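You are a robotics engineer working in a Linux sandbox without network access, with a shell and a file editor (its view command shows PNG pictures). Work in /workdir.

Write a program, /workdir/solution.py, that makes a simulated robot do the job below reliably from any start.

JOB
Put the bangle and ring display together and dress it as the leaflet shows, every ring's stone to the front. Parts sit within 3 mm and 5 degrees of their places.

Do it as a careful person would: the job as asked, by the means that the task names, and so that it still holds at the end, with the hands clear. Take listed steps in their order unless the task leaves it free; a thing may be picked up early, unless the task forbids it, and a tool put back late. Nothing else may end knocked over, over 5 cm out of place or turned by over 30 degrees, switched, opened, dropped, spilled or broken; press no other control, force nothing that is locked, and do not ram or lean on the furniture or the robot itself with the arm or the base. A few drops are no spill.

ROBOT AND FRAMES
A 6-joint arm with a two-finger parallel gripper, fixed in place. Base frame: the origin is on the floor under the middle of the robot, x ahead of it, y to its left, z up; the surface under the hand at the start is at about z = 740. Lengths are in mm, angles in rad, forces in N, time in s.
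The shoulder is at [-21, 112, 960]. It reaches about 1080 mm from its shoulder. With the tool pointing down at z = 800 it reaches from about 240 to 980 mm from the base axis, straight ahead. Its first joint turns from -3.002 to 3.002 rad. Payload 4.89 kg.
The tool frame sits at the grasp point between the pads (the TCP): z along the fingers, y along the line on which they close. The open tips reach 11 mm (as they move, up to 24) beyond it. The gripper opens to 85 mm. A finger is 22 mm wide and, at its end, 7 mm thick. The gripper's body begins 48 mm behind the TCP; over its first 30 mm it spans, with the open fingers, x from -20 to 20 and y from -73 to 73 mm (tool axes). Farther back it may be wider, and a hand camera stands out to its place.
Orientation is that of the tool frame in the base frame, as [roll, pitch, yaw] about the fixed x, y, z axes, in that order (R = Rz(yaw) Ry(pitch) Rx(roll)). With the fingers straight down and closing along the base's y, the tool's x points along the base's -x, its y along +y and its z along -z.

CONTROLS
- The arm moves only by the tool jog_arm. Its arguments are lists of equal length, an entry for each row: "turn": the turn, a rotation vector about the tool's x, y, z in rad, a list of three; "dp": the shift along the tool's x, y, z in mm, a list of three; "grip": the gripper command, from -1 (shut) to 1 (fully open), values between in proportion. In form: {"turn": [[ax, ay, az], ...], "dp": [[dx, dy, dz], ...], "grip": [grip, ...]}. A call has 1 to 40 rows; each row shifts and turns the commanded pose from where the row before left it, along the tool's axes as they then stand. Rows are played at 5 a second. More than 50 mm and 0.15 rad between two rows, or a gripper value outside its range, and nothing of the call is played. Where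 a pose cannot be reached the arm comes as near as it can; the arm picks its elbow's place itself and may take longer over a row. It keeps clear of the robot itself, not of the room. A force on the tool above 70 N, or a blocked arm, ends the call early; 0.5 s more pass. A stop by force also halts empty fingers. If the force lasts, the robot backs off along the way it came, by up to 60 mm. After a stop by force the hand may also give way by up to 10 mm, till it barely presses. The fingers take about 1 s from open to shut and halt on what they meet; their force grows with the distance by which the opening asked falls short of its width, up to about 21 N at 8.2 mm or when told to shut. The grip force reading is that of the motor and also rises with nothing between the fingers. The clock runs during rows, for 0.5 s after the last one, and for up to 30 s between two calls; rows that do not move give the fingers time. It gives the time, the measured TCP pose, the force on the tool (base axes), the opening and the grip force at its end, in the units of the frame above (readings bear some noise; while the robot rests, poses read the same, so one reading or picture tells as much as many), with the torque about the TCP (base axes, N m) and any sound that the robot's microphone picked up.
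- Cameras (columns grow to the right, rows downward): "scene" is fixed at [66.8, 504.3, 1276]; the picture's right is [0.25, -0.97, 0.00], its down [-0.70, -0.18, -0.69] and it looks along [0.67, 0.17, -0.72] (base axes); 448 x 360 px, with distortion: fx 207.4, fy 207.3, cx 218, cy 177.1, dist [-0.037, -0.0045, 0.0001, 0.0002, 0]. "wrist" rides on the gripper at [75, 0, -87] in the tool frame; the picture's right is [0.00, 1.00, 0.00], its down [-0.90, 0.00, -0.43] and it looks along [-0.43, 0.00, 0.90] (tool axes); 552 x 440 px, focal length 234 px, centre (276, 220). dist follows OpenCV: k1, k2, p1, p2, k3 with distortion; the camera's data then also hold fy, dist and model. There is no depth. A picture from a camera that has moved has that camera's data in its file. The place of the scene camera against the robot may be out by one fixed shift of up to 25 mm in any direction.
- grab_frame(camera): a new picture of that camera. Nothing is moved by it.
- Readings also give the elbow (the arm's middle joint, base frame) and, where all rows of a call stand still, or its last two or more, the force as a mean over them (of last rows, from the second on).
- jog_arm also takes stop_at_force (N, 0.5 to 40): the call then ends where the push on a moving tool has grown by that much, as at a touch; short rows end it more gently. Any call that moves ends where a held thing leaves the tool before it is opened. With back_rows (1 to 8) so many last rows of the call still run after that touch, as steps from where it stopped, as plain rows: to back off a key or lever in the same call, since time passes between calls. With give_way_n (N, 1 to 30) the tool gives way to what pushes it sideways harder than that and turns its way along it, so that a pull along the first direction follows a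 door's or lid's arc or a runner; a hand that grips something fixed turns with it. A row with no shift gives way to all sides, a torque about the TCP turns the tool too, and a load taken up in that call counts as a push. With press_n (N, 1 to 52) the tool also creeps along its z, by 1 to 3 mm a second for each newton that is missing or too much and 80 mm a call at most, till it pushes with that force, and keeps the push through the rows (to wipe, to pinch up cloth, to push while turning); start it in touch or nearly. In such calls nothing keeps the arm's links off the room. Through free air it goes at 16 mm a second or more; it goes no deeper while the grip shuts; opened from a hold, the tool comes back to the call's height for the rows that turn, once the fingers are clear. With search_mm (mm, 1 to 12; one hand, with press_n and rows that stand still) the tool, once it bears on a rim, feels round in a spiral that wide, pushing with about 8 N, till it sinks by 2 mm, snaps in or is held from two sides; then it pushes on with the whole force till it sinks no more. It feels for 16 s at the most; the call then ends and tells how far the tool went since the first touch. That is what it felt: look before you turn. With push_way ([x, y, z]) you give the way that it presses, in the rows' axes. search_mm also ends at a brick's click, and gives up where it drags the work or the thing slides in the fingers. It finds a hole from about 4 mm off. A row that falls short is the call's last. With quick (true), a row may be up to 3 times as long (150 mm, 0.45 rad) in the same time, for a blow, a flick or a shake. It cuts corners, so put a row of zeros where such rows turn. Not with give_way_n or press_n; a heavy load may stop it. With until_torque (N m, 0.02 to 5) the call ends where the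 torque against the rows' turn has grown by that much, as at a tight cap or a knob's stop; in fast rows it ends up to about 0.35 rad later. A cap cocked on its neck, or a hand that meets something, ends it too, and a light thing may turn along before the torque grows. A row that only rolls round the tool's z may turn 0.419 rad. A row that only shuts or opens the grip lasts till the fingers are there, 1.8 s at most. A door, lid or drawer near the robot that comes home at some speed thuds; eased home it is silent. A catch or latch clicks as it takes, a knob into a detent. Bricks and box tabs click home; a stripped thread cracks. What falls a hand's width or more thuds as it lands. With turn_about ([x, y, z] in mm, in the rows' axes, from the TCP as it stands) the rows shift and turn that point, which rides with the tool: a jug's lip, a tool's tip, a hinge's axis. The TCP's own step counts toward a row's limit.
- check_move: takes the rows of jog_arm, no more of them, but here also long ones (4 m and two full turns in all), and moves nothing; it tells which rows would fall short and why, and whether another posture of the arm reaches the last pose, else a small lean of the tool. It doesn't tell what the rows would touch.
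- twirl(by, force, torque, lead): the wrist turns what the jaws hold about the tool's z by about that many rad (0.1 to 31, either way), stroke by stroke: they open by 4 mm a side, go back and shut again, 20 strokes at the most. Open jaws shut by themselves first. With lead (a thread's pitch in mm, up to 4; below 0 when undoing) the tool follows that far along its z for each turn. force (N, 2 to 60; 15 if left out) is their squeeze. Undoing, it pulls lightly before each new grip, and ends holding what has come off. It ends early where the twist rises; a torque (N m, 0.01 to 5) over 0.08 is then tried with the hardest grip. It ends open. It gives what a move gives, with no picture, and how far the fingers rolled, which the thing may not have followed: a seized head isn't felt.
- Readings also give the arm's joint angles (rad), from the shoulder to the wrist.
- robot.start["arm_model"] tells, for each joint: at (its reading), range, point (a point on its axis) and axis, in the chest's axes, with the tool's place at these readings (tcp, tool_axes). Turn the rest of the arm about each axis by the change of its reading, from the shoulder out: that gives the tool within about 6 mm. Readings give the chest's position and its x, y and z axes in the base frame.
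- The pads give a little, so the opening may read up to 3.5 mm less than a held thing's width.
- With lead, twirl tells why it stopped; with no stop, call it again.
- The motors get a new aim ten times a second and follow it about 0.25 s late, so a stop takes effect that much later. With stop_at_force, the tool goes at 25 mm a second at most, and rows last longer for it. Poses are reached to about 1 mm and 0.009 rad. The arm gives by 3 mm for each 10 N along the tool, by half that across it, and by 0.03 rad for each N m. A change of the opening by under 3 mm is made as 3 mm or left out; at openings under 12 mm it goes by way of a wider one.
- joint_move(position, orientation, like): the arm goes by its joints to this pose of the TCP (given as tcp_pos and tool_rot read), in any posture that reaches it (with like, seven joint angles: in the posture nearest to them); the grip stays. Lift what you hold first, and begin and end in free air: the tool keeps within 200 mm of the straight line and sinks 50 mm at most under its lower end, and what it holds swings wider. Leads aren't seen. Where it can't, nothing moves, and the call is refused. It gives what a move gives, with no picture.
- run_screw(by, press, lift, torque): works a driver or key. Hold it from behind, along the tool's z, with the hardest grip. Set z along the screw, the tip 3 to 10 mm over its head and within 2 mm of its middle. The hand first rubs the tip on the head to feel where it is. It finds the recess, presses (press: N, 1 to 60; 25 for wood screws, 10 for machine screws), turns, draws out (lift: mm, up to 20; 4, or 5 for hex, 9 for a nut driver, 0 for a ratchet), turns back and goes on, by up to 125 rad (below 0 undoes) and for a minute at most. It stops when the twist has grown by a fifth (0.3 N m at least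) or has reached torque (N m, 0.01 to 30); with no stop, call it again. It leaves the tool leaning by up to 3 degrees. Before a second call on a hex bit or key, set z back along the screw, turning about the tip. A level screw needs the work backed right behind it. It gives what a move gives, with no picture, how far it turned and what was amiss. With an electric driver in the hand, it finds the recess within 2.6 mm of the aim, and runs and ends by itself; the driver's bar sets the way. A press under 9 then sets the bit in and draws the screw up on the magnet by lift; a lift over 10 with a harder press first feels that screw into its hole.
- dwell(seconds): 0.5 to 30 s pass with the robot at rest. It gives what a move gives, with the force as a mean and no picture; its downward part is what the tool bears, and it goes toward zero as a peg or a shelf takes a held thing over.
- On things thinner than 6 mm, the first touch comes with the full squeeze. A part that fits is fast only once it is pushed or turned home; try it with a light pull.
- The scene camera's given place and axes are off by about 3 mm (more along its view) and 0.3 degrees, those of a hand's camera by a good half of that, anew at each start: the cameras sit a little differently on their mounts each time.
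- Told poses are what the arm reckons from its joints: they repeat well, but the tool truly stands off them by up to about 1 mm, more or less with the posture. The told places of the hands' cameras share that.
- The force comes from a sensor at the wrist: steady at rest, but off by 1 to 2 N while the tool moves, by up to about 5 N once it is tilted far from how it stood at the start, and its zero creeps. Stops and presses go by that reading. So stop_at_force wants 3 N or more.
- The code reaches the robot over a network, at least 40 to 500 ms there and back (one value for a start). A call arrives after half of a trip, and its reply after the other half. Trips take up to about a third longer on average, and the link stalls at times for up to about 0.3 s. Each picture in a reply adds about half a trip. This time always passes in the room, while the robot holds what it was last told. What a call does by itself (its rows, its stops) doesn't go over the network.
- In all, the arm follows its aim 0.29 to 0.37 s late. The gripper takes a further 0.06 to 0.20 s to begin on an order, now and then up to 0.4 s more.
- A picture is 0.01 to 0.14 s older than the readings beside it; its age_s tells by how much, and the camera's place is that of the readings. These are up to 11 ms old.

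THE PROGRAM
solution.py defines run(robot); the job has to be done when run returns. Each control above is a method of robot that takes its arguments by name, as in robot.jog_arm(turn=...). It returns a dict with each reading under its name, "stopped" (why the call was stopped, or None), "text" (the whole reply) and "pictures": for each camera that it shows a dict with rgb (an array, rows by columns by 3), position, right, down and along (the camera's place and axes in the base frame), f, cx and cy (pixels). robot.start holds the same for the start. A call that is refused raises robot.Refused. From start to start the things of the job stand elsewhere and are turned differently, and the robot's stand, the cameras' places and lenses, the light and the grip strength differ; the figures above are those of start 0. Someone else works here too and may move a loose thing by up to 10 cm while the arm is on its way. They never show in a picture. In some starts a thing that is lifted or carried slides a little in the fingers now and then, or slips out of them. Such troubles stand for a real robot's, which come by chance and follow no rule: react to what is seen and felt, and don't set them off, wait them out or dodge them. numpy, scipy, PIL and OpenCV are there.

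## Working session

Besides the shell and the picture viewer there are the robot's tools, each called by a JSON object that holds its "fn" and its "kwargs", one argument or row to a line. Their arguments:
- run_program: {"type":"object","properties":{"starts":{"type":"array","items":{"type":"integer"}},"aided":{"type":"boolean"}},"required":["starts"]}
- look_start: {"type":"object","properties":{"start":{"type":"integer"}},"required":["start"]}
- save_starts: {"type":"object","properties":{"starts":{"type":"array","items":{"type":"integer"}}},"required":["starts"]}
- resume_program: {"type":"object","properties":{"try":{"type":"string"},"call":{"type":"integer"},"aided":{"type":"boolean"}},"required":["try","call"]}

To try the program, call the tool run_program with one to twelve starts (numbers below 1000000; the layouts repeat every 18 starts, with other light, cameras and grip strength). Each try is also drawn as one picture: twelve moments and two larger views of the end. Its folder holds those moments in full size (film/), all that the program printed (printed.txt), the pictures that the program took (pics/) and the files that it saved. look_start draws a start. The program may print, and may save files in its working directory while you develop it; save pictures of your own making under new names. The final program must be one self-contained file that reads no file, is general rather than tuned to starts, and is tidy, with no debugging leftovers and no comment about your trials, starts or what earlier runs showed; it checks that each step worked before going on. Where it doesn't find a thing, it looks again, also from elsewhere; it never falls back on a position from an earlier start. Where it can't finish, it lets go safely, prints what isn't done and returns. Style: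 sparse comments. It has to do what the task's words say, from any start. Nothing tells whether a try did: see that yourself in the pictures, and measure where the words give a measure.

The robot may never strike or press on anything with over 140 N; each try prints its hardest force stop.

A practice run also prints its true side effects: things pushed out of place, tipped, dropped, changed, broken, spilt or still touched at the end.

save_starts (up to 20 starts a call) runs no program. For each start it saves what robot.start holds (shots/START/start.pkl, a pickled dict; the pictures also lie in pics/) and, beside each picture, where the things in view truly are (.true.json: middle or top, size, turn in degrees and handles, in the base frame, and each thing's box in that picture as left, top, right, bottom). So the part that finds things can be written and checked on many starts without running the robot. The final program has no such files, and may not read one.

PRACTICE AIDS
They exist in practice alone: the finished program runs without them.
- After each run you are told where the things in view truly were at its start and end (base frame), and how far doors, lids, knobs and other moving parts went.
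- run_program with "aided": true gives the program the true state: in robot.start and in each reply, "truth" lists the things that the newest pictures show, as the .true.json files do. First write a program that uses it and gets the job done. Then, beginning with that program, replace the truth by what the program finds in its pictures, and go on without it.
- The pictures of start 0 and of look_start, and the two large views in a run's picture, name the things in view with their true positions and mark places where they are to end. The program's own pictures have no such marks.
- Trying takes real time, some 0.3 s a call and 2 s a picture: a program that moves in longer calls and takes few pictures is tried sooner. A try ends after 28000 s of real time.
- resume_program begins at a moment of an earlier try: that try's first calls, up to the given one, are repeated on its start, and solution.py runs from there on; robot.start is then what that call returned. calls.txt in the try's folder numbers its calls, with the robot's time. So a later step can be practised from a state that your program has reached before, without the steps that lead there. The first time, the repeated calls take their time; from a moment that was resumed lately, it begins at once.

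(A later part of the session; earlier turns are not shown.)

```bash
cd /workdir && cat src/e_find.py src/f_plan.py src/g_eyes.py
```

```text
# ---------------------------------------------------------------- finding things

def resting(kind, variant, upset=False):
    """The ways a part can lie on a level top, each with the range of yaws to try."""
    if not upset:
        return [{'board': (np.eye(4), 180), 'post': (shift(z=14) @ spin(X, 90), 180), 'bar': (shift(z=23), 180),
                 'bangle': (shift(z=7.5), 0), 'cone': (np.eye(4), 0), 'ring': (shift(z=4.5), 360)}[kind]]
    if kind == 'cone':
        droop = np.degrees(np.arctan2(CONE_RADIUS - CONE_HIGH, CONE_HEIGHTS[variant] - CONE_FOOT))
        lying = shift(z=CONE_RADIUS) @ spin(X, 90) @ shift(z=-CONE_FOOT / 2)
        return [(lying, 360), (shift(0, -8, 0) @ spin(X, droop) @ shift(0, 8, 0) @ lying, 360)]
    if kind == 'bangle':
        return [(shift(z=BANGLE_RADIUS) @ spin(X, 90), 180)]
    if kind == 'ring':
        return [(shift(z=RING_RADIUS) @ spin(X, 90) @ spin(Z, 50), 360)]
    return []


class Chart:
    """Colour evidence from several views, on level grids over the table."""

    def __init__(self, views, centre, half, cell, hidden=()):
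        self.views, self.cell = views, cell
        steps = np.arange(-half, half + 1, cell)
        self.xy = np.stack(np.meshgrid(centre[0] + steps, centre[1] + steps), -1)
        self.weights = [v.nearness() * v.open * (1 - v.cover(hidden, 2)) for v in views]
        self.layers = {}

    def layer(self, colour, z):
        if (colour, z) not in self.layers:
            plane = np.array([[self.cell, 0, self.xy[0, 0, 0]], [0, self.cell, self.xy[0, 0, 1]], [0, 0, z], [0, 0, 1]])
            total = sum(cv2.warpPerspective(cv2.merge([v.colour(colour) * w, w]), v.K @ inv(v.camera)[:3] @ plane,
                                            self.xy.shape[:2], flags=cv2.INTER_LINEAR | cv2.WARP_INVERSE_MAP)
                        for v, w in zip(self.views, self.weights))
            self.layers[colour, z] = total[..., 0] / (total[..., 1] + 0.05)
        return self.layers[colour, z]

    def spots(self, solids, rest, yaws, count):
        """Likely poses of a shape that lies like rest, best first, each with its score."""
        points = apply(rest, skin(solids, 6))
        radius = np.linalg.norm(points[:, :2], axis=1).max()
        steps = np.arange(-int((radius + 16) / self.cell), int((radius + 16) / self.cell) + 1) * self.cell
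        grid = np.stack(np.meshgrid(steps, steps), -1).reshape(-1, 2)
        colours = {s.colour for s in solids} - {None}
        slices = []
        for colour in colours:
            own = placed([s for s in solids if s.colour == colour], rest)
            heights = np.concatenate([apply(T, s.corners)[:, 2] for s, T in own])
            shares = (0.75,) if np.ptp(heights) < 33 else (0.2, 0.5, 0.75)
            for share in shares:
                z = round(heights.min() + share * np.ptp(heights))
                d = distance(own, np.c_[grid, np.full(len(grid), z)]).reshape(len(steps), -1)
                inside, halo = ramp(-d, -self.cell * 0.7, 0), (d > 4.5) & (d < 14)
                if inside.any():
                    slices.append((self.layer(colour, z), (inside / inside.sum() - halo / halo.sum()).astype(np.float32),
                                   1 / len(shares) / len(colours)))
        angles = np.linspace(0, yaws, max(1, int(np.radians(yaws) * radius / 7)), endpoint=False)
        middle = (len(steps) // 2,) * 2
        best, turn = np.full(self.xy.shape[:2], -1.0), np.zeros(self.xy.shape[:2])
        for yaw in angles:
            M = cv2.getRotationMatrix2D(middle, -yaw, 1)
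            score = sum(w * cv2.filter2D(layer, -1, cv2.warpAffine(kernel, M, kernel.shape), borderType=cv2.BORDER_CONSTANT)
                        for layer, kernel, w in slices)
            turn[score > best] = yaw
            best = np.maximum(best, score)
        found = []
        for _ in range(count):
            i = np.unravel_index(best.argmax(), best.shape)
            if best[i] < 0.08:
                break
            found.append((float(best[i]), shift(*self.xy[i]) @ spin(Z, turn[i]) @ rest))
            best[np.linalg.norm(self.xy - self.xy[i], axis=2) < 22] = -1
        return found


def nearest_views(views, point, count=4):
    """The closest views that have the point in sight."""
    seeing = [v for v in views if sample(v.open, v.project(point[None]))[0] > 0.5]
    return sorted(seeing, key=lambda v: np.linalg.norm(v.camera[:3, 3] - point))[:count]


def find_leaflet(views):
    """Tries each long side of the printed white patch in each view as the leaflet's lower edge."""
    solids, trials, patches = shape('leaflet'), [], []
    for view in views:
        printed = view.colour('print') * view.open
        white = ((view.colour('paper') * view.open > 0.5) & (cv2.dilate(printed, np.ones((15, 15))) > 0.7)).astype(np.uint8)
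        count, labels = cv2.connectedComponents(cv2.morphologyEx(white, cv2.MORPH_CLOSE, np.ones((3, 3))))
        hulls = [cv2.convexHull(cv2.findNonZero((labels == i).astype(np.uint8)))
                 for i in np.argsort(np.bincount(labels.ravel())[1:])[-4:] + 1]
        hull = max(hulls, key=cv2.contourArea, default=None)
        if hull is None or cv2.contourArea(hull) < 1500:
            continue
        patches.append((view, cv2.fillConvexPoly(np.zeros_like(white), hull, 1)[::3, ::3] * view.open[::3, ::3]))
        corners = view.on_level(cv2.approxPolyDP(hull, 2.5, True)[:, 0], TABLE)
        for a, b in zip(corners, np.roll(corners, -1, 0)):
            if 60 < np.linalg.norm(b - a) < 460:
                along = unit(a - b)
                trials += [flat(*middle[:2], heading(along)) for middle in (a - 211 * along, b + 211 * along)]

    def overlap(T):
        faces = [(v.cover(placed(solids[:1], T))[::3, ::3] * v.open[::3, ::3], patch) for v, patch in patches]
        return np.mean([(face * patch).sum() / np.maximum(face, patch).sum() for face, patch in faces])

    fits = [refine(solids, T, views, radii=(12, 9, 6, 4, 2)) for T in sorted(trials, key=overlap)[-3:]]
    best = max(fits, key=lambda T: overlap(T) + support(solids, T, views, slack=2.0)[0], default=None)
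    return best if best is not None and min(overlap(best), support(solids, best, views, slack=2.0)[0]) > 0.45 else None


# ---------------------------------------------------------------- grasps and plans

DOWN = spin(X, 180)


class Grasp:
    """A hold on a part; a positive tilt leans the hand back so that its camera is uppermost."""

    def __init__(self, contact, tilt, span, depth, side=0.0, merit=0.0, slack=12.0):
        self.at = contact @ DOWN @ spin(Y, tilt) @ shift(side, 0, depth - tip(span))
        self.span, self.opening, self.merit = span, min(span + slack, 85.0), merit


def low(height, tilt):
    """Depth and side offset that bring the pads' lowest corner this far below the contact."""
    s, c = abs(np.sin(np.radians(tilt))), np.cos(np.radians(tilt))
    edge = 11.0 if abs(tilt) < 12 else min(11.0, height / (s + c) * (1.4 if abs(tilt) < 30 else 1.0))
    return (height - edge * s) / c, np.sign(tilt) * (11 - edge)


@lru_cache(None)
def grasps(kind, variant, use):
    """The holds for fitting a part, or for merely moving it."""
    here = np.eye(4)
    if kind == 'post':
        found = [Grasp(shift(z=z), t - 90, 28, *low(12, t), -abs(t - 45) / 10 - abs(z) / 30)
                 for t in (45, 36, 52, 25) for z in (0, 20, -20)]
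        if use == 'move':
            found += [Grasp(spin(Y, 90), t, 28, *low(12, t), 1) for t in (0, 20)]
        return found
    if kind == 'bar':
        found = [Grasp(here, t, BLOCK, *low(16, t), -abs(t) / 10) for t in (0, 15, -15, 28)]
        if use == 'move':
            found += [Grasp(shift(x) @ spin(X, roll), t, 2 * BAR_RADIUS, depth, 0, -1 - abs(roll) / 20 - t / 20, 9)
                      for x in (-42, 42) for t in (0, 15, 28)
                      for roll, depth in ((18, 7 - t / 8), (-18, 7 - t / 8), (28, 4 - t / 8), (-28, 4 - t / 8))]
        return found
    if kind == 'bangle':
        if use == 'fit':
            return [Grasp(here, 90 + t, 2 * BANGLE_RADIUS, 12, 0, -abs(t) / 8) for t in (0, 15, -15)]
        tilts = (45, 50, 40) if use == 'hang' else (0, 20, 45)
        return [Grasp(here, t, 2 * BANGLE_RADIUS, *low(6, t), -abs(t - tilts[0]) / 10) for t in tilts]
    if kind == 'cone':
        tilts = (28, 36, 44, 51, -45) + ((20,) if variant != 'tall' else ())
        return [Grasp(shift(z=9), t, 2 * CONE_RADIUS, *low(7.2, t), -abs(t - 28) / 10) for t in tilts]
    if kind == 'ring':
        return [Grasp(spin(Z, yaw + skew), t, 2 * RING_RADIUS, *low(3.3, t), -abs(t) / 6 - abs(skew) / 6 - (yaw > 0), 9)
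                for yaw in (-90, 90) for t in (0, 10, -10, 22, -22) for skew in (0, 18, -18)]
    return []


class Planner:
    """Chooses holds and postures that keep clear of everything."""

    def __init__(self, arm, room):
        self.arm, self.room, self.links = arm, room, arm.links

    def comfort(self, T):
        """Merit of a posture: within easy reach, over known ground and near the present one."""
        q = self.links.inverse(T)
        if q is None or q[2] < 0.12:
            return None
        stray = self.room.stray(np.array([T[:3, 3] - 240 * T[:3, 2], apply(T, (80, 0, -97))]))
        return -(10 * max(0.6 - q[2], 0) + 8 * max(abs(q[5]) - 2.7, 0) + 8 * max(abs(np.cos(q[4])) - 0.75, 0)
                 + stray / 12 + 0.25 * abs(q[5] - self.arm.q[5]))

    def stance(self, part, grasp, poses, ways=(), base=(), best=-30.0):
        """The best of these part poses for the hand to hold it in, as (merit, pose), or None.

        The hand must be free to leave backwards, and to come by each of the shifts in ways.
        """
        things = self.room.solids((part, *base))
        under = [s for p in base for s in p.solids()]
        rated = []
        for P in poses:
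            T = P @ grasp.at
            if T[2, 2] < -0.25:
                ease = [self.comfort(W) for W in (T, T @ shift(z=-60), *(pose(w) @ T for w in ways))]
                if None not in ease:
                    rated.append((min(ease), P, T))
        found = None
        for ease, P, T in sorted(rated, key=lambda r: -r[0]):
            if ease + 12 <= best:
                break
            gap = 12.0
            for W, width in ((T, grasp.opening), (T, grasp.span), (T @ shift(z=-30), grasp.opening),
                             (T @ shift(z=-60), grasp.opening), *((pose(w) @ T, grasp.span) for w in ways)):
                clear, table = self.room.gap(W, width, things)
                if table < 0.6 or under and self.room.gap(W, width, under)[0] < 0.6:
                    clear = -99.0
                gap = min(gap, clear)
                if gap < 0.5 or ease + self.worth(gap) <= best:
                    break
            else:
                best = ease + self.worth(gap)
                found = best, P
        return found

    @staticmethod
    def worth(gap):
        return 12 - (12 - gap) ** 2 / 12

    def transfer(self, part, use, goals, ways, base, start=None):
        """The best grasp to take a part to one of the goals, as (merit, grasp, pose now, pose then)."""
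        turns = symmetries(part.kind)
        now = [(part.T if start is None else start) @ S for S in turns]
        rests_on = [p for p in self.room.parts if p is not part and p.T is not None and p.kind in ('board', 'bar')
                    and p.fitted and distance(p.solids(), apply(now[0], part.skin)).min() < 4]
        best = None
        for grasp in sorted(grasps(part.kind, part.variant, use), key=lambda g: -g.merit):
            floor = -30.0 if best is None else best[0] - grasp.merit - 12
            pick = self.stance(part, grasp, now, [25 * Z], rests_on, floor)
            if pick is None:
                continue
            floor = -30.0 if best is None else best[0] - grasp.merit - pick[0]
            place = self.stance(part, grasp, [G @ S for G in goals for S in turns], ways, base, floor)
            if place is not None:
                best = pick[0] + place[0] + grasp.merit, grasp, pick[1], place[1]
        return best

    def viewpoint(self, points, span, ignore=(), yaws=range(0, 360, 20), tilts=(25, 10, 40, 52), shunned=()):
        """A tool pose whose camera has the points in plain view from span away, unlike the shunned poses."""
        target = (points.min(0) + points.max(0)) / 2
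        sight = apply(self.arm.mount, (0, -0.15 * span, span))
        solids, screens = self.room.solids(), self.room.solids(ignore)
        rated = []
        for yaw, tilt in itertools.product(yaws, tilts):
            T = pose(target) @ spin(Z, yaw) @ DOWN @ spin(Y, tilt) @ pose(-sight)
            ease = self.comfort(T)
            if ease is not None:
                like = sum(np.exp(-(np.linalg.norm(rotvec(inv(S) @ T)) / 1.2) ** 2) for S in shunned)
                rated.append((ease - abs(tilt - tilts[0]) / 12 - 12 * like, T))
        best, found = -60.0, None
        points = points[::max(len(points) // 16, 1)]
        for ease, T in sorted(rated, key=lambda r: -r[0]):
            if ease <= best:
                break
            gap = min(self.room.gap(T, self.arm.width, solids))
            if gap > 10:
                eye = apply(T, self.arm.mount[:3, 3])
                rays = points[:, None] + (eye - points)[:, None] * np.linspace(0.04, 0.9, 40)[:, None]
                hidden = (distance(screens, rays.reshape(-1, 3), 1.0).reshape(len(points), -1).min(1) < 0).mean()
                merit = ease - 15 * hidden - max(25 - gap, 0) / 4
                if merit > best:
                    best, found = merit, T
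        return found


# ---------------------------------------------------------------- looking

class Eyes:
    """Takes the arm to where it can see, and keeps the room's model true."""

    def __init__(self, robot):
        self.robot = robot
        self.arm = Arm(robot)
        self.room = Room(self.arm.links)
        self.planner = Planner(self.arm, self.room)
        self.grey = table_grey([robot.start['pictures']['wrist']])
        self.fix = np.eye(4)
        self.held, self.hold = None, None
        self.leaflet, self.board, self.post, self.bar = (Part(kind) for kind in ('leaflet', 'board', 'post', 'bar'))
        self.bangles = {c: Part('bangle', c) for step in BANGLE_STEPS for c in step}
        self.cones = [Part('cone', size, pin=pin) for pin, size in enumerate(CONE_ROW)]
        self.rings = [Part('ring', c) for c in RING_ROW]
        self.kit = [self.post, self.bar, *self.bangles.values(), *self.cones, *self.rings]
        self.room.parts = [self.leaflet, self.board] + self.kit

    def go(self, T):
        """Takes the hand, and what it holds, round everything to the pose T."""
        goal = self.arm.links.inverse(T)
        load = None if self.held is None else apply(self.hold, self.held.skin)
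        path = None if goal is None else self.room.route(self.arm.q, goal, self.arm.width, load, (self.held,))
        if path is None:
            raise Trouble('no free way for the arm')
        stopped = self.arm.run_path(path, T)
        if stopped:
            raise Trouble(f'the arm was stopped ({stopped})')

    def develop(self, picture, tool, width):
        view = View(picture, self.grey, tool, width)
        view.camera = view.told @ self.fix
        return view

    def look(self, T=None):
        if T is not None:
            self.go(T)
        return self.develop(self.robot.grab_frame(camera='wrist')['pictures']['wrist'], self.arm.T, self.arm.width)

    def views_of(self, points, span, count, ignore=(), **options):
        """Pictures of the points from count different sides."""
        views = []
        for _ in range(count):
            for longer in (1.0, 1.25, 1.6):
                T = self.planner.viewpoint(points, span * longer, ignore, shunned=[v.tool for v in views], **options)
                if T is not None:
                    views.append(self.look(T))
                    break
        return views

    def overhead(self, point, yaws):
        """Pictures from high over a point, or as near to it as the arm goes."""
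        base, views = self.arm.links.base, []
        out = (point - base) * (1, 1, 0)
        for yaw in yaws:
            for radius in np.clip(np.linalg.norm(out), 480, 720) - np.array([0, 60, -60, 120]):
                T = flat(*(base + radius * unit(out))[:2], heading(out) + 180 + yaw, 360) @ DOWN
                if self.planner.comfort(T) is not None:
                    views.append(self.look(T))
                    break
        return views

    def find_board(self):
        """Finds the board and the leaflet; returns the pictures taken for it."""
        start, board = self.robot.start['pictures'], self.board
        first = self.develop(start['wrist'], self.arm.T, self.arm.width)
        views = [View(start['scene'], table_grey([start['scene']])), first]
        ahead = self.arm.T[:3, 3] - self.arm.links.base
        self.arm.line(shift(z=max(TABLE + 360 - self.arm.T[2, 3], 0)) @ self.arm.T)
        for swing in (0, 35, -35, 70, -70):
            spots = Chart(views, self.arm.links.base, 1050, 7).spots(board.shape, flat(0, 0, 0), 180, 1)
            if spots and spots[0][0] > 0.3:
                above = self.overhead(spots[0][1][:3, 3], (-135, -45, 45, 135))
                self.grey = table_grey([v.picture for v in above])
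                above = [self.develop(v.picture, v.tool, v.width) for v in above]
                T = refine(board.shape, spots[0][1], above, radii=(10, 7, 4, 3, 2))
                if support(board.shape, T, above, slack=2.5)[0] > 0.6:
                    board.T = T
                    self.leaflet.T = find_leaflet(above + [self.develop(first.picture, first.tool, first.width)])
                    return above
            views += self.overhead(self.arm.links.base + apply(spin(Z, swing), ahead), (0, 120))
        raise Trouble('the board was not found')

    def calibrate(self, views):
        """Fits the camera's true place on the hand to the board's edges, and tells the board's front from its back."""
        board, others = self.board, self.room.solids((self.board,))

        def moved(x):
            return board.T @ nudge(np.array([x[0], x[1], 0, 0, 0, x[2]]))

        x = solve(lambda x: [(v, board.shape, inv(v.told @ nudge(x[3:])) @ moved(x), True) for v in views],
                  (10, 10, 10, 2.5, 2.5, 2.5, 0.25, 0.25, 0.25), (5, 3, 2, 2), others)
        self.fix, T = nudge(x[3:]), moved(x)
        for view in views:
            view.camera = view.told @ self.fix

        def pins(T):
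            tops = np.array([(x, PIN_Y, BOARD_TOP + PIN_HEIGHT - 1) for x in PIN_X if x])
            around = tops[:, None] + circle(9, 0, 8)
            return sum((np.abs(sample(v.rgb, v.project(apply(T, tops)))
                               - np.median(sample(v.rgb, v.project(apply(T, around))), axis=1)).sum(1)
                        * sample(v.open, v.project(apply(T, tops)))).sum() for v in views)

        board.T = max((T, T @ spin(Z, 180)), key=pins)

    def rate(self, kind, variant, guess, views, others, spread=ON_TABLE, radii=(4, 3, 2, 2), frame=None):
        """Fits a part near the guess; returns how well the views bear it out, and its pose."""
        solids = shape(kind, variant)
        T = refine(solids, guess, views, spread, frame, radii, others)
        if kind in ('bangle', 'cone'):
            T = T @ spin(Z, heading(T[:3, :3].T @ guess[:3, 0]))
        share, count = support(solids, T, views, others)
        return share * count / (count + 8), T

    def search(self, parts, views, centre, half):
        """Looks for the parts in the views, large ones first; returns further likely places for each."""
        for part in parts:
            part.T = None
        spare = {}
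        for kinds in (('post', 'bar', 'bangle', 'cone'), ('ring',)):
            known = self.room.solids()[1:]
            chart = Chart(views, centre, half, 3, known if 'ring' in kinds else self.room.solids(self.kit + [self.board])[1:])
            for kind in kinds:
                wanted = [p for p in parts if p.kind == kind]
                for group in [wanted] if kind == 'cone' and wanted else [[p] for p in wanted]:
                    spare.update(self.assign(group, chart, known))
        return spare

    def assign(self, group, chart, known):
        kind, variants = group[0].kind, {p.variant for p in group}
        rest, yaws = resting(kind, group[0].variant)[0]
        model = shape(kind, 'medium' if kind == 'cone' else group[0].variant)
        rated = []
        for score, T in chart.spots(model, flat(0, 0, 0) @ rest, yaws, len(group) + 4):
            if distance(known, apply(T, part_skin(kind, group[0].variant))).min() > -3 and score > 0.15:
                near = nearest_views(chart.views, T[:3, 3], 5)
                fits = [(*self.rate(kind, v, T, near, known), v) for v in (CONE_HEIGHTS if kind == 'cone' else variants)]
                share, T, variant = max(fits, key=lambda f: f[0])
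                rated.append((share + score, T, variant))
        rated.sort(key=lambda r: -r[0])
        log(kind, variants, [(round(m, 2), T[:2, 3].round(), v) for m, T, v in rated])
        spare = {}
        for part in group:
            free = [r for r in rated if r[2] == part.variant and all(
                p.T is None or np.linalg.norm(p.T[:3, 3] - r[1][:3, 3]) > 20 for p in group)]
            if free and free[0][0] > 0.7:
                part.T = free[0][1]
            spare[part] = [T for merit, T, _ in free if merit > 0.5]
        return spare

    def survey(self):
        views = self.find_board()
        board = self.board
        self.search(self.kit, views, board.T[:3, 3], 620)
        self.room.mark_ground()
        views += self.views_of(apply(board.T, board.shape[0].corners), 270, 4, (board,), tilts=(10, 25, 0, -10))
        self.calibrate(views)
        for group in (self.cones + [self.post, self.bar], self.rings + list(self.bangles.values())):
            seen = np.array([p.T[:3, 3] for p in group if p.T is not None]).reshape(-1, 3)
            if len(seen):
                views += self.views_of(np.median(seen, axis=0)[None], 340, 3, self.kit, tilts=(25, 10, 40))
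        self.search(self.kit, views, board.T[:3, 3], 620)
        self.room.mark_ground()
        return views
```

```bash
cd /workdir && cat src/h_hands.py src/i_job.py h_log.py h_aided.py devlib.py util.py
```

```text
# ---------------------------------------------------------------- handling

class NoPlan(Trouble):
    """No grasp serves both ends of a move."""


IN_HAND = {'post': (3, 0.5, 3, 0.5, 4, 0.5), 'bar': (3, 0.5, 3, 0.5, 4, 0.5), 'bangle': (3, 0.5, 3, 2, 8, 2),
           'cone': (2, 0.5, 2, 0.5, 5, 0.5), 'ring': (1.5, 0.5, 1.0, 1, 5, 10)}


class Hands(Eyes):
    """Picks things up and sets them down, looking before and after."""

    def settle(self, T):
        if self.arm.line(T, rest=2):
            raise Trouble('the hand met something')

    def sight(self, part, view):
        """Fits a resting part to the view; tells whether it is there."""
        others = self.room.solids((part,))
        if part.fitted or part.kind == 'bangle' and abs(part.T[2, 2]) < 0.5:
            share, T = self.rate(part.kind, part.variant, part.T, [view], others, (4, 4, 2, 4, 4, 4), (5, 3, 2, 2))
        else:
            share, T = self.rate(part.kind, part.variant, part.T, [view], others, radii=(7, 5, 3, 2, 2))
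        log(' sight', part, round(share, 2), (T - part.T)[:3, 3], np.degrees(rotvec(T @ inv(part.T))))
        if share > 0.4:
            part.T = T
        return share > 0.4

    def feel_hold(self, view):
        """Checks that the part is still held, and how."""
        part = self.held
        if abs(self.arm.width - self.grasp.span) > 5:
            raise Trouble(f'the {part} is not in the fingers')
        pads = self.arm.T @ shift(z=tip(self.grasp.span) - 8)
        others = self.room.solids((part,))
        share, T = self.rate(part.kind, part.variant, self.arm.T @ self.hold, [view], others, IN_HAND[part.kind], (7, 5, 3, 2, 2), pads)
        count = np.round(support(part.shape, self.arm.T @ self.hold, [view], others, 2.5), 2)
        change = inv(pads) @ T @ inv(self.arm.T @ self.hold) @ pads
        log(' hold', part, 'w', self.arm.width, round(share, 2), count, change[:3, 3], np.degrees(rotvec(change)))
        if np.linalg.norm(change[:3, 3]) > 3.5 or np.linalg.norm(rotvec(change)) > 0.15:
            log('  SLID')
            self.hold = inv(self.arm.T) @ T

    def pick(self, part, use, goals, ways, base):
        """Takes the part up in a grasp that suits one of the goals, and returns that goal."""
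        arm = self.arm
        for _ in range(4):
            plan = self.planner.transfer(part, use, goals, ways, base)
            if plan is None:
                raise NoPlan(f'no grasp for the {part}')
            merit, grasp, part.T, goal = plan
            log('pick', part, use, round(merit, 1), 'tilt', round(angle((part.T @ grasp.at)[:3, 2], -Z)), round(angle((goal @ grasp.at)[:3, 2], -Z)))
            planned = part.T
            self.go(part.T @ grasp.at @ shift(z=-60))
            arm.jaws(grasp.opening)
            if self.sight(part, self.look()) and near(part, planned, 6):
                arm.line(part.T @ grasp.at @ shift(z=-30))
                if self.sight(part, self.look()) and near(part, planned, 6):
                    break
                arm.line(arm.aim @ shift(z=-30))
            if near(part, planned, 6):
                self.find(part)
        else:
            raise Trouble(f'the {part} does not stay where it is seen')
        T = part.T @ grasp.at
        self.settle(T @ shift(z=-30))
        if arm.line(T, stop_at_force=10) and np.linalg.norm((arm.T - T)[:3, 3]) > 2.5:
            arm.line(T @ shift(z=-60))
            raise Trouble(f'the hand met something on its way to the {part}')
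        log('  at', (inv(T) @ arm.T)[:3, 3], arm.force)
        arm.jaws(0)
        log('  shut', arm.width, arm.reply['grip_force'], arm.force)
        self.held, self.grasp, self.hold = part, grasp, inv(grasp.at)
        part.fitted = False
        self.feel_hold(self.look())
        return goal

    def lift(self, height=25.0):
        if self.arm.line(shift(z=height) @ self.arm.aim, step=8):
            raise Trouble(f'the {self.held} is stuck')
        log('  lifted', self.arm.force)
        self.feel_hold(self.look())

    def release(self):
        """Lets go and draws the hand back."""
        part, arm = self.held, self.arm
        part.T = arm.T @ self.hold
        self.held = None
        arm.jaws(self.grasp.opening)
        arm.line(arm.aim @ shift(z=-60), step=12)

    def carry(self, goal, way):
        """Brings the held part to a shift of way from its goal on the board; returns the goal's tool pose."""
        part = self.held
        for _ in range(3):
            T = self.board.T @ goal @ inv(self.hold)
            view = self.look(pose(way) @ T)
            self.feel_hold(view)
            self.sight_board(view)
            true = self.board.T @ goal @ inv(self.hold)
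            if np.linalg.norm((true - T)[:3, 3]) < 4:
                return true
        raise Trouble(f'the {part} does not keep still in the fingers')

    def sight_board(self, view):
        board = self.board
        others = self.room.solids((board, self.held))
        if self.held is not None:
            others += self.held.solids(self.arm.T @ self.hold)
        share, T = self.rate('board', None, board.T, [view], others, (3, 3, 0, 0, 0, 1))
        log(' board', round(share, 2), (T - board.T)[:3, 3], np.degrees(rotvec(T @ inv(board.T))))
        log('   was', support(board.shape, board.T, [view], others, 2.0))

    def plug(self, T, lead, force):
        """Lowers the held part onto its tenon or pin, lead deep, to the tool pose T."""
        arm = self.arm
        self.settle(shift(z=lead + 4) @ T)

        def push(force):
            stopped = arm.line(shift(z=-force / 3 - 1) @ T, step=3, stop_at_force=force)
            log('  push', force, bool(stopped), (arm.T - T)[:3, 3], arm.force)
            return (arm.T - T)[2, 3]

        if push(6) > lead - 4:
            down = (arm.aim[:3, :3].T @ -Z).tolist()
            arm.follow([arm.aim] * 2, press_n=12, search_mm=4, push_way=down)
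            log('  search', arm.reply['text'], (arm.T - T)[:3, 3], arm.force)
            T = pose((arm.T - T)[:3, 3] * (1, 1, 0)) @ T
        left = push(force)
        self.feel_hold(self.look())
        return left


def near(part, T, tolerance):
    """Whether the part stands at T, to within tolerance at every point."""
    if part.kind in ('bangle', 'cone'):
        P = np.array([(0, 0, 0), (0, 0, 37.0)])
    else:
        P = part.skin
    return np.linalg.norm(apply(part.T, P) - apply(T, P), axis=1).max() < tolerance


# ---------------------------------------------------------------- the job

class Job(Hands):
    def fit_plugged(self, part, lead, base, force):
        way = (lead + 10) * Z
        goal = inv(self.board.T) @ self.pick(part, 'fit', [self.board.T @ home(part)], [way], base)
        self.lift()
        self.plug(self.carry(goal, way), lead, force)
        self.release()
        part.T, part.fitted = self.board.T @ goal, True
        self.inspect(part)

    def fit_bangle(self, part):
        board = self.board
        place = home(part)
        side = np.sign(place[0, 3])
        ends = [on_bar(s * (BAR_HALF - 16)) for s in (side, -side)]
        for end in ends:
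            way = board.T[:3, 0] * np.sign(end[0, 3]) * 38 + 9 * Z
            try:
                goal = inv(board.T) @ self.pick(part, 'hang', [board.T @ end], [way], [])
                break
            except NoPlan:
                continue
        self.lift()
        self.thread(goal, way)
        part.T, part.fitted = board.T @ goal, True
        goal = inv(board.T) @ self.pick(part, 'fit', [board.T @ place], [9 * Z], [])
        self.lift(8)
        if np.sign(end[0, 3]) != side:
            self.arm.line(pose(way * (1, 1, 0)) @ self.arm.aim, step=10)
            way = board.T[:3, 0] * side * (BAR_HALF + 22 - abs(place[0, 3])) + 9 * Z
            self.thread(goal, way)
        else:
            self.thread(goal, 9 * Z, False)
        part.T, part.fitted = board.T @ goal, True
        self.inspect(part)

    def thread(self, goal, way, carry=True):
        arm = self.arm
        T = self.carry(goal, way) if carry else self.board.T @ goal @ inv(self.hold)
        stopped = arm.line(shift(z=9) @ T, stop_at_force=5)
        log('  slid', bool(stopped), arm.force)
        self.feel_hold(self.look())
        T = self.board.T @ goal @ inv(self.hold)
        self.settle(shift(z=5) @ T)
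        stopped = arm.line(shift(z=0.5) @ T, step=2, stop_at_force=3)
        log('  hung', bool(stopped), (arm.T - T)[:3, 3], arm.force)
        self.release()

    def fit_ring(self, part):
        pin = RING_ROW.index(part.variant)
        cone = self.cones[pin]
        lead = BOARD_TOP + CONE_HEIGHTS[cone.variant] + RING_HEIGHT / 2 - home(part)[2, 3]
        way = (lead + 8) * Z
        goal = inv(self.board.T) @ self.pick(part, 'fit', [self.board.T @ home(part)], [way], [cone])
        self.lift()
        T = self.carry(goal, way)
        self.settle(shift(z=lead + 4) @ T)
        self.arm.line(shift(z=6) @ T, stop_at_force=4)
        stopped = self.arm.line(shift(z=-5) @ T, step=1.5, stop_at_force=3)
        log('  seated', bool(stopped), (self.arm.T - T)[:3, 3], self.arm.force)
        self.feel_hold(self.look())
        self.release()
        part.T, part.fitted = self.board.T @ goal, True
        self.inspect(part)

    def inspect(self, part):
        self.sight(part, self.look())

    def steps(self):
        board = self.board
        yield self.post, lambda: self.fit_plugged(self.post, TENON, [board], 25)
        yield self.bar, lambda: self.fit_plugged(self.bar, TENON, [self.post], 25)
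        for bangle in self.bangles.values():
            yield bangle, lambda: self.fit_bangle(bangle)
        for cone in self.cones:
            yield cone, lambda: self.fit_plugged(cone, PIN_HEIGHT, [board], 15)
        for ring in self.rings:
            yield ring, lambda: self.fit_ring(ring)


import time as _time
np.set_printoptions(suppress=True, linewidth=220, precision=2)
_T0 = _time.process_time()
_LOG = []
def log(*a):
    _LOG.append(' '.join(str(x) for x in a).replace('array', '').replace('np.float64', ''))
def flush_log():
    open('log.txt', 'w').write('\n'.join(_LOG) + f'\ncpu {_time.process_time() - _T0:.0f}\n')

NAMES={'jade':'green','gilt':'gilt','carnelian':'red','lapis':'blue'}
class Spy:
    def __init__(self, robot):
        self._r = robot; self.start = robot.start; self.Refused = robot.Refused; self.truth = robot.start.get('truth'); self.n = 0
    def __getattr__(self, name):
        def call(**k):
            r = getattr(self._r, name)(**k)
            self.n += 1
            if name == 'grab_frame':
                self.truth = r.get('truth'); _LOG[-1:] = [(_LOG[-1] if _LOG else '') + f'  [next pic {self.n}]']
            elif r.get('sound') or 'heard' in r['text'] or 'sound' in r['text']:
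                log('   SOUND', r.get('sound'), r['text'][-200:])
            return r
        return call

def true_of(truth, part):
    name = {'post': 'square post', 'bar': 'bangle bar', 'board': 'display board'}.get(part.kind)
    if part.kind == 'bangle': name = {v: k for k, v in NAMES.items()}[part.variant] + ' bangle'
    if part.kind == 'cone': name = part.variant + ' ring cone'
    if part.kind == 'ring': name = part.variant + ' enamel ring'
    c = [t for t in truth or [] if t['name'] == name]
    if part.T is not None: c.sort(key=lambda t: np.linalg.norm(np.array(t['centre']) - part.T[:3, 3]))
    return c[0] if c else None

class Aided(Job):
    def find(self, part):
        t = true_of(self.robot.truth, part)
        log('FIND', part, t)
        raise Trouble('lost')
    def inspect(self, part):
        Job.inspect(self, part)
        t, b = true_of(self.robot.truth, part), true_of(self.robot.truth, self.board)
        if t: log(' TRUE', part, apply(inv(self.board.T), t['centre']), t['yaw'] - heading(self.board.T[:3, 0]), t.get('tilt'), 'home', home(part)[:3, 3])

def run(robot):
    import traceback
    robot = Spy(robot)
    J = Aided(robot)
    try:
        J.survey()
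        for r in J.rings:
            t = true_of(robot.start['truth'], r)
            if t: r.T = flat(*t['centre'][:2], t['yaw'], 4.5) @ shift(y=3.9)
        _LOG.clear()
        for part, step in J.steps():
            step()
    except Exception:
        print(traceback.format_exc()[-500:])
    flush_log()
from util import *
import glob,re,os,time
for f in sorted(glob.glob('/workdir/src/*.py')): exec(compile(open(f).read(),f,'exec'))
NAMES={'jade':'green','gilt':'gilt','carnelian':'red','lapis':'blue'}
def true_part(t):
    n=t['name'];c=t['centre'];y=t['yaw']
    if n=='display board': return Part('board',None,flat(c[0],c[1],y))
    if n=='square post': return Part('post',None,flat(c[0],c[1],y,14)@spin(X,90))
    if n=='bangle bar': return Part('bar',None,flat(c[0],c[1],y,23))
    if n.endswith(' bangle'): return Part('bangle',NAMES[n.split()[0]],flat(c[0],c[1],y,7.5))
    if n.endswith('cone'): return Part('cone',n.split()[0],flat(c[0],c[1],y))
    if n.endswith('enamel ring'): return Part('ring',n.split()[0],flat(c[0],c[1],y,4.5)@shift(y=3.9))
def true_parts(s): return [p for p in map(true_part,truth(s%18)) if p]
def pics(run,cam='wrist'): return [load(f) for f in sorted(glob.glob(f'/workdir/runs/{run}/pics/*{cam}.png'))]
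MOUNT=pose((75,0,-87),Rotation.from_matrix(np.array([[0,1,0],[-0.9026,0,-0.4305],[-0.4305,0,0.9026]]).T).as_matrix())
def views_of(ps,width=85,grey=None,mount=None):
    grey=table_grey(ps[:5]) if grey is None else grey
    out=[]
    for p in ps:
        C=pose(p['position'],Rotation.from_matrix(np.array([p['right'],p['down'],p['along']]).T).as_matrix())
        out.append(View(p,grey,C@inv(MOUNT if mount is None else mount),width))
    return out
def mount_of(s):
    d=start(s);p=d['pictures']['wrist']
    return inv(pose(d['tcp_pos'],Rotation.from_euler('xyz',d['tool_rot']).as_matrix()))@pose(p['position'],Rotation.from_matrix(np.array([p['right'],p['down'],p['along']]).T).as_matrix())
def draw(view,items,k=3,others=(),masked=True):
    im=cv2.resize(view.rgb[:,:,::-1].astype(np.uint8),None,fx=k,fy=k,interpolation=cv2.INTER_CUBIC)
    for solids,T in items:
        C=inv(view.camera)@T
        for s,P,N in outline(view,solids,C,others,masked):
            uv=view.pixels(apply(C,P)); o,w=edges(view,s.colour,uv,N,2)
            for q,oo,ww in zip(uv,o,w):
                cv2.circle(im,tuple(np.round((q+.5)*k-.5).astype(int).tolist()),1,(0,255,0) if ww>.4 and abs(oo)<1.2 else (0,0,255),-1 if k>2 else 0)
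    return im
def log(*a): print(*a)
def montage(run,idx=None,cols=5,f=.6,out='v/m.png'):
    fs=sorted(glob.glob(f'/workdir/runs/{run}/pics/*wrist.png'))
    fs=fs if idx is None else [fs[i] for i in idx]
    t=[]
    for x in fs:
        im=cv2.resize(cv2.imread(x),None,fx=f,fy=f,interpolation=cv2.INTER_AREA if f<1 else cv2.INTER_CUBIC); cv2.putText(im,os.path.basename(x)[:-10],(3,14),0,.5,(0,255,255),1); t.append(im)
    while len(t)%cols: t.append(t[0]*0)
    cv2.imwrite('/workdir/'+out,np.vstack([np.hstack(t[i:i+cols]) for i in range(0,len(t),cols)]))
def replay(run):
    s=int(run.split('start')[1]); ps=pics(run); grey=table_grey(ps[1:5]); V=views_of(ps,85,grey,mount_of(s%18) if s<18 else None)
    parts=true_parts(s); b=parts[0]
    mv=lambda x:b.T@nudge(np.array([x[0],x[1],0,0,0,x[2]]))
    x=solve(lambda x:[(v,b.shape,inv(v.told@nudge(x[3:]))@mv(x),True) for v in V[1:9]],(10,10,10,2.5,2.5,2.5,.25,.25,.25),(5,3,2,2),[q for p in parts[1:] for q in p.solids()])
    for v in V: v.camera=v.told@nudge(x[3:])
    b.T=mv(x)
    return V,parts
def crop(v,P,r,k,items=None,others=()):
    uv=v.project(P[None])[0]; im=draw(v,items or [],k,others); im=cv2.copyMakeBorder(im,r*k,r*k,r*k,r*k,0)
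    x,y=(uv*k).astype(int)+r*k
    return im[y-r*k:y+r*k,x-r*k:x+r*k]
def sheet(tiles,cols,size=None,out='v/m.png'):
    if size: tiles=[cv2.resize(t,(size,size),interpolation=cv2.INTER_AREA) for t in tiles]
    tiles=list(tiles)
    while len(tiles)%cols: tiles.append(tiles[0]*0)
    cv2.imwrite('/workdir/'+out,np.vstack([np.hstack(tiles[i:i+cols]) for i in range(0,len(tiles),cols)]))
import pickle, json, numpy as np, cv2
def ray(p,u,v):
    if p.get('dist') is not None:
        K=np.array([[p['f'],0,p['cx']],[0,p.get('fy',p['f']),p['cy']],[0,0,1.]])
        x,y=cv2.undistortPoints(np.array([[[u,v]]],float),K,np.array(p['dist'],float))[0,0]
    else: x,y=(u-p['cx'])/p['f'],(v-p['cy'])/p['f']
    return np.array(p['right'])*x+np.array(p['down'])*y+np.array(p['along'])
def onz(p,u,v,z=740):
    r=ray(p,u,v); o=np.array(p['position']); return o+r*(z-o[2])/r[2]
def load(path):
    p=json.load(open(path.replace('.png','.json')))
    for k in ('position','right','down','along'): p[k]=np.array(p[k])
    p['rgb']=cv2.imread(path)[:,:,::-1].copy()
    return p
def start(s): return pickle.load(open(f'/workdir/shots/{s}/start.pkl','rb'))
def truth(s):
    T={}
    for c in ['scene','wrist']:
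        for t in json.load(open(f'/workdir/shots/{s}/pics/000_{c}.true.json'))['things']:
            T[(t['name'],tuple(t['centre']))]=t
    return list(T.values())
def proj(p,P):
    P=np.asarray(P,float)-p['position'];z=P@p['along']
    return np.stack([P@p['right']/z*p['f']+p['cx'],P@p['down']/z*p['f']+p['cy']],-1)
def ortho(p,c,yaw,z,w,h,s,grid=10):
    a,b=np.meshgrid(np.arange(-w/2,w/2,1/s),np.arange(h/2,-h/2,-1/s))
    y=np.radians(yaw)
    P=np.stack([c[0]+a*np.cos(y)-b*np.sin(y),c[1]+a*np.sin(y)+b*np.cos(y),a*0+z],-1)
    uv=proj(p,P).astype('f')
    im=cv2.remap(p['rgb'],uv[...,0],uv[...,1],cv2.INTER_CUBIC)[:,:,::-1].copy()
    if grid:
        for x in np.arange(-(w//2//grid)*grid,w/2,grid):
            for yy in np.arange(-(h//2//grid)*grid,h/2,grid):
                cv2.circle(im,(int(round((x+w/2)*s)),int(round((h/2-yy)*s))),1,(0,255,255) if x==0 or yy==0 else (255,0,255),-1)
    return im
```

```bash
cd /workdir && cat runs/011_start2/log.txt | cut -c1-170 | head -170; tail -5 runs/011_start2/calls.txt; ls runs/011_start2 runs/011_start2/film
```

```text
pick post fit 23.7 tilt 45 45  [next pic 32]
 sight post 0.89 [ 0.8  -1.58  0.  ] [ 0.    0.   -0.09]  [next pic 34]
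 sight post 0.83 [-0.48  0.18  0.  ] [-0.   -0.    0.07]
  at [-0.12 -0.26  0.05] [-0.1  1.3  0.1]
  shut 28.0 30.4 [-0.6  1.4  0.5]  [next pic 38]
 hold post w 28.0 0.9 [  0.96 128.  ] [-1.41 -0.15  3.31] [-0.02  0.24 -0.01]
  SLID
  lifted [-1.3  0.8  0.1]  [next pic 40]
 hold post w 28.0 0.92 [  0.97 128.  ] [ 1.18  0.27 -3.13] [-0.13 -0.68  0.17]  [next pic 42]
 hold post w 28.0 0.56 [  0.61 126.  ] [ 0.63  0.22 -2.4 ] [-0.01 -0.03  0.06]
 board 0.89 [-0.09  0.42  0.  ] [0.   0.   0.25]
   was (0.9782163459733628, 105)
  push 6 True [ 0.27 -0.   21.36] [0.7 0.1 1.2]
  search time_s: 120.2
tcp_pos: [395.9, 487.0, 839.6]
tool_rot: [-3.14, 0.794, 2.246]
force: [-0.2, 0.3, 1.4]
mean force: [-0.04, 0.24, 6.58]
torque: [-0.03, 0.02, 0.0]
width: 28.0
grip_force: 30.7
joint angles: [1.016, 0.653, 0.0, 1.632, 1.955, 2.307, 2.04]
elbow: [189.9, 222.9, 1298.0]
joints allow a turn about the tool's z of: [0.873, -5.061]
the tool went since the first touch: [1.6, -2.9, -22.1]
chest position: [-0.1, 0.1, 960.1]
chest axes: [[1.0, 0.0, 0.0], [0.0, 1.0, 0.0], [0.0, 0.0, 1.0]]
stopped in row 2: it sank and bears again, or is held from two sides; the commanded pose is now the measured one [ 1.17 -2.7  -0.54] [-0.2  0.3  1.4]
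  push 25 True [ 0.    0.1  -0.64] [0.2 1.  1.8]  [next pic 47]
 hold post w 28.0 0.2 [ 0.21 97.  ] [ 0.32  0.5  -2.15] [-0.05  1.1   0.15]  [next pic 50]
 sight post 0.62 [ 0.88 -0.78  0.53] [1.41 1.01 0.74]
 TRUE post [-0.09 49.59 90.  ] 0.8013886372896124 0 home [ 0. 50. 90.]
pick bar fit 23.8 tilt 0 0  [next pic 53]
 sight bar 0.87 [-0.39 -0.6   0.  ] [ 0.    0.   -0.23]  [next pic 55]
 sight bar 0.74 [ 0.08 -0.65  0.  ] [ 0.    0.   -0.07]
  at [-0.23  0.24  0.32] [-1.1 -0.2  0.8]
  shut 46.0 30.1 [0.  0.2 0.8]  [next pic 59]
 hold bar w 46.0 0.75 [  0.8 139. ] [ 1.04  0.26 -1.38] [ 0.04  0.06 -0.2 ]
  lifted [-0.5 -0.6 -1.9]  [next pic 61]
 hold bar w 46.0 0.77 [  0.73 139.  ] [ 0.75 -0.01 -1.42] [ 0.    0.07 -0.21]  [next pic 63]
 hold bar w 46.0 0.78 [  0.77 139.  ] [ 0.22  0.09 -1.54] [ 0.01  0.13 -0.15]
 board 0.88 [-0.31  0.08  0.  ] [0.  0.  0.2]
   was (0.9841395979747177, 96)
  push 6 True [ 0.92 -0.58 -0.12] [-0.1 -0.7  0.5]
  push 25 False [ 0.32  0.12 -0.12] [-0.8 -2.8 21.1]  [next pic 67]
 hold bar w 46.0 0.78 [  0.81 138.  ] [ 0.52  0.06 -1.59] [ 0.01  0.16 -0.07]  [next pic 70]
 sight bar 0.8 [0.52 0.3  0.43] [0.83 0.33 0.18]
 TRUE bar [ -0.88  50.21 173.  ] 180.80138863728962 0 home [  0.  50. 173.]
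pick gilt bangle hang 23.8 tilt 45 47  [next pic 73]
 sight gilt bangle 0.69 [-0.2 -0.6  0. ] [0. 0. 0.]  [next pic 75]
 sight gilt bangle 0.5 [0.21 0.06 0.  ] [0. 0. 0.]
  at [-0.05  0.44 -0.35] [-1.1  1.3  1.8]
  shut 75.2 30.5 [-0.8  1.5  2.3]  [next pic 79]
 hold gilt bangle w 75.2 0.58 [  0.7 267. ] [ 1.74 -0.3  -2.02] [ 0.94 -2.54  0.9 ]
  lifted [-0.4  1.6  0. ]  [next pic 81]
 hold gilt bangle w 75.2 0.6 [  0.73 264.  ] [ 1.82 -0.14 -2.12] [ 0.37 -1.88  0.36]  [next pic 83]
 hold gilt bangle w 75.2 0.83 [  0.95 262.  ] [ 0.38  0.26 -0.09] [ 0.13 -1.29  0.13]
 board 0.85 [ 1.44 -0.81  0.  ] [0.   0.   0.09]
   was (0.7262670058188226, 232)
  slid False [-0.5  0.9  0.1]  [next pic 85]
 hold gilt bangle w 75.2 0.84 [  0.95 259.  ] [ 0.56  0.3  -0.17] [ 0.17 -1.68  0.16]
  hung False [0.37 0.01 0.47] [0.2 0.7 2.3]
pick gilt bangle fit 23.8 tilt 30 0  [next pic 92]
 sight gilt bangle 0.7 [-2.78  0.89 -0.46] [-1.69 -1.35  0.08]  [next pic 94]
 sight gilt bangle 0.79 [ 0.21  0.16 -0.64] [ 0.9   0.7  -0.01]
  at [0.21 0.59 0.22] [0.2 0.6 1.3]
  shut 76.4 30.6 [-0.2  0.6  1.1]  [next pic 98]
 hold gilt bangle w 76.4 0.81 [  0.91 156.  ] [-0.34  0.37  0.54] [-0.    0.09  0.47]
  lifted [-0.7  1.7 -0.3]  [next pic 100]
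 hold gilt bangle w 76.4 0.84 [  0.96 180.  ] [-0.42  0.14  0.45] [ 0.   -0.08  0.15]
  slid False [-0.6  0.4  0.4]  [next pic 102]
 hold gilt bangle w 76.4 0.84 [  0.95 137.  ] [-0.14  0.1   0.63] [-0.   -0.18 -0.16]
  hung False [0.22 0.38 1.7 ] [-1.   1.   3.8]  [next pic 107]
 sight gilt bangle 0.89 [0.69 0.   1.78] [0.59 0.47 0.08]
 TRUE gilt bangle [-53.5   49.63 162.  ] 90.80138863728962 90 home [-54.   50.  162.5]
pick red bangle hang 23.0 tilt 45 47  [next pic 110]
 sight red bangle 0.75 [-1.54 -0.34  0.  ] [0. 0. 0.]  [next pic 112]
 sight red bangle 0.53 [0.35 0.27 0.  ] [0. 0. 0.]
  at [-0.23  0.09  0.32] [-0.6  1.   1.5]
  shut 74.0 30.0 [-0.9  0.8  1.2]  [next pic 116]
 hold red bangle w 74.0 0.66 [  0.78 262.  ] [ 2.06 -0.59  0.81] [ 1.11 -5.48  1.01]
  lifted [-0.6  1.4  1. ]  [next pic 118]
 hold red bangle w 74.0 0.67 [  0.81 266.  ] [ 0.89 -0.19  1.3 ] [ 0.95 -3.33  0.9 ]  [next pic 120]
 hold red bangle w 74.0 0.66 [  0.72 263.  ] [ 1.46 -0.41 -0.11] [-0.81 -4.35 -0.75]
 board 0.76 [-1.03  1.14  0.  ] [0.   0.   0.06]
   was (0.7091286913519926, 233)
  slid False [-0.9  1.   0.8]  [next pic 122]
 hold red bangle w 74.0 0.6 [  0.64 262.  ] [ 1.26 -0.48 -0.37] [-0.48 -4.72 -0.44]
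  hung False [-0.17  0.02  0.47] [-0.7  1.7  1.9]
pick red bangle fit 23.8 tilt 30 0  [next pic 129]
 sight red bangle 0.89 [-2.1   0.41  1.79] [-0.22 -0.17 -0.98]  [next pic 131]
 sight red bangle 0.84 [ 0.21 -0.06  0.33] [0.01 0.01 0.07]
  at [-0.03 -0.56  0.23] [-0.4  0.3  1.4]
  shut 76.4 30.4 [-0.8 -0.1  1.4]  [next pic 135]
 hold red bangle w 76.4 0.8 [  0.89 173.  ] [-0.28 -0.08  0.85] [-0.   -0.09 -0.59]
  lifted [-0.8  0.4 -0.8]  [next pic 137]
 hold red bangle w 76.4 0.76 [  0.83 150.  ] [-0.14 -0.16  0.88] [-0.   -0.23 -0.38]
  slid False [ 0.  -0.6  1.3]  [next pic 139]
 hold red bangle w 76.4 0.77 [  0.89 138.  ] [-0.09 -0.04 -0.16] [ 0.   -0.56  0.09]
  hung True [-0.07  0.16  2.6 ] [0.3 0.  2. ]  [next pic 144]
 sight red bangle 0.89 [0.17 0.63 1.82] [-0.77 -0.61  0.15]
 TRUE red bangle [ 53.94  50.34 162.  ] -90.19861136271038 90 home [ 54.   50.  162.5]
pick green bangle hang 22.9 tilt 45 47  [next pic 147]
 sight green bangle 0.54 [-0.78  1.18  0.  ] [0. 0. 0.]  [next pic 149]
 sight green bangle 0.57 [0.05 0.11 0.  ] [0. 0. 0.]
  at [ 0.06 -0.29  0.18] [0.  0.3 1. ]
  shut 75.6 30.5 [0.4 0.3 1.6]  [next pic 153]
 hold green bangle w 75.6 0.72 [  0.8 253. ] [ 1.83 -0.06  1.35] [-1.02 -6.84 -0.91]
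  lifted [0.4 0.  0.4]  [next pic 155]
 hold green bangle w 75.6 0.71 [  0.85 255.  ] [2.24 0.07 1.26] [-0.27 -7.34 -0.24]  [next pic 158]
 hold green bangle w 75.6 0.74 [  0.5 265. ] [ 4.05  0.12 -2.14] [ 0.19 -6.47  0.17]
  SLID
 board 0.84 [ 1.41 -0.7   0.  ] [0.   0.   0.07]
   was (0.7629678674497136, 233)  [next pic 160]
 hold green bangle w 75.6 0.7 [  0.89 250.  ] [-0.02  0.27 -0.3 ] [-0.24 -1.79 -0.31]
 board 0.81 [ 1.61 -0.67  0.  ] [0.  0.  0.1]
   was (0.7610071131797981, 232)
  slid False [-0.5  0.6  0.5]  [next pic 162]
 hold green bangle w 75.6 0.66 [  0.81 251.  ] [-0.37  0.34 -0.06] [-0.3   1.29 -0.38]
  hung False [-0.16 -0.53  1.01] [0.  0.2 2.6]
pick green bangle fit 23.9 tilt 30 0  [next pic 169]
 sight green bangle 0.74 [ 1.33 -5.14  1.25] [0.02 0.02 0.93]  [next pic 171]
 sight green bangle 0.87 [ 1.49 -0.93 -0.69] [-1.51 -1.25 -0.15]
pick green bangle fit 24.0 tilt 15 0  [next pic 175]
 sight green bangle 0.88 [0.51 0.5  0.65] [ 0.19  0.12 -0.81]  [next pic 177]
 sight green bangle 0.85 [-0.13  0.33 -0.08] [-0.47 -0.38 -0.06]
  at [ 0.04 -0.41  0.43] [-0.8 -0.4  0.9]
  shut 75.6 30.6 [-0.7 -0.7  1.1]  [next pic 181]
 hold green bangle w 75.6 0.69 [  0.76 131.  ] [-0.71  0.33  1.27] [-0.    0.8   0.02]
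  lifted [-0.2 -0.1  0.7]  [next pic 183]
 hold green bangle w 75.6 0.83 [  0.88 143.  ] [-0.77  0.39  1.18] [ 0.    0.74 -0.05]
  slid False [-1.2 -0.3  0.6]  [next pic 185]
 hold green bangle w 75.6 0.75 [  0.86 136.  ] [-0.88 -0.01  1.32] [-0.    0.82  0.19]
  hung False [0.01 0.09 1.6 ] [-0.9 -0.3  2.6]  [next pic 190]
 sight green bangle 0.88 [ 1.96 -2.3   1.84] [-0.73 -0.57 -0.39]
 TRUE green bangle [-92.71  49.94 161.  ] -89.19861136271038 91 home [-97.   50.  162.5]
pick blue bangle hang 23.0 tilt 45 47  [next pic 193]
 sight blue bangle 0.55 [-0.57 -0.87  0.  ] [ 0.  0. -0.]  [next pic 195]
 sight blue bangle 0.47 [-0.03  0.01  0.  ] [ 0.  0. -0.]
  at [-0.09  0.15  0.46] [-1.3  1.1  1.9]
  shut 74.4 30.0 [-0.7  0.2  1.4]  [next pic 199]
 hold blue bangle w 74.4 0.65 [  0.74 264.  ] [ 1.93 -0.42  1.1 ] [ 0.83 -5.56  0.75]
  lifted [-2.2  1.1  0.6]  [next pic 201]
 hold blue bangle w 74.4 0.75 [  0.79 261.  ] [ 2.25 -0.23  1.3 ] [ 1.12 -5.9   1.01]  [next pic 204]
 hold blue bangle w 74.4 0.66 [  0.71 261.  ] [ 2.39  0.09 -2.2 ] [-0.02 -4.79 -0.02]
 board 0.77 [-0.74  1.13  0.  ] [0. 0. 0.]
   was (0.7555220071949977, 233)
  slid False [-0.6  0.7  0.6]  [next pic 206]
 hold blue bangle w 74.4 0.66 [  0.66 260.  ] [ 2.3  -0.05 -2.55] [ 0.13 -5.17  0.12]
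  hung False [-0.37  0.22  1.17] [-0.1  1.1  1.2]
pick blue bangle fit 23.8 tilt 30 0  [next pic 213]
 sight blue bangle 0.83 [-1.74  0.18  2.33] [-0.15 -0.12 -0.44]  [next pic 215]
 sight blue bangle 0.88 [ 0.28  0.25 -0.39] [-0.04 -0.03  0.05]
  at [ 0.17 -0.37  0.15] [-0.6 -0.1  0.9]
  shut 76.4 30.7 [-0.6 -0.1  1.3]  [next pic 219]
 hold blue bangle w 76.4 0.85 [  0.93 178.  ] [-0.57 -0.36  0.71] [ 0.    0.04 -0.53]
  lifted [-0.2  0.2  0.5]  [next pic 221]
 hold blue bangle w 76.4 0.83 [  0.92 151.  ] [-0.28  0.01  0.22] [-0.   -0.21 -0.16]
  slid False [-0.6 -0.8  0.4]  [next pic 223]
 hold blue bangle w 76.4 0.7 [  0.79 137.  ] [-0.39  0.01 -0.31] [-0.   -0.57 -0.13]
  hung False [ 0.24 -0.05  1.2 ] [ 0.1 -1.1  2. ]  [next pic 228]
 sight blue bangle 0.89 [-0.88  1.11  2.42] [-0.53 -0.41 -0.35]
 TRUE blue bangle [ 95.95  50.36 162.  ] -90.19861136271038 90 home [ 97.   50.  162.5]
pick short cone fit 23.8 tilt 28 28  [next pic 231]
 sight short cone 0.92 [-0.97  1.1   0.  ] [0. 0. 0.]  [next pic 233]
 sight short cone 0.9 [-0.16  0.01  0.  ] [ 0.  0. -0.]
  at [-0.03 -0.01  0.87] [-1.3 -0.2  1.2]
  shut 31.2 30.7 [-1.4 -0.2  1.9]  [next pic 237]
 hold short cone w 31.2 0.61 [ 0.69 90.  ] [-0.02 -0.   -1.1 ] [0.01 2.33 0.  ]
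  lifted [-0.1  0.3  1.2]  [next pic 239]
332 590.9 s jog_arm
333 591.0 s grab_frame
334 597.4 s jog_arm
335 599.0 s jog_arm
336 599.1 s grab_frame
runs/011_start2:
calls.txt
film
film.png
log.txt
pics
printed.txt
solution.py

runs/011_start2/film:
00_0s.png
01_35s.png
02_64s.png
03_110s.png
04_144s.png
05_171s.png
06_224s.png
07_272s.png
08_339s.png
09_423s.png
10_504s.png
11_599s.png
```

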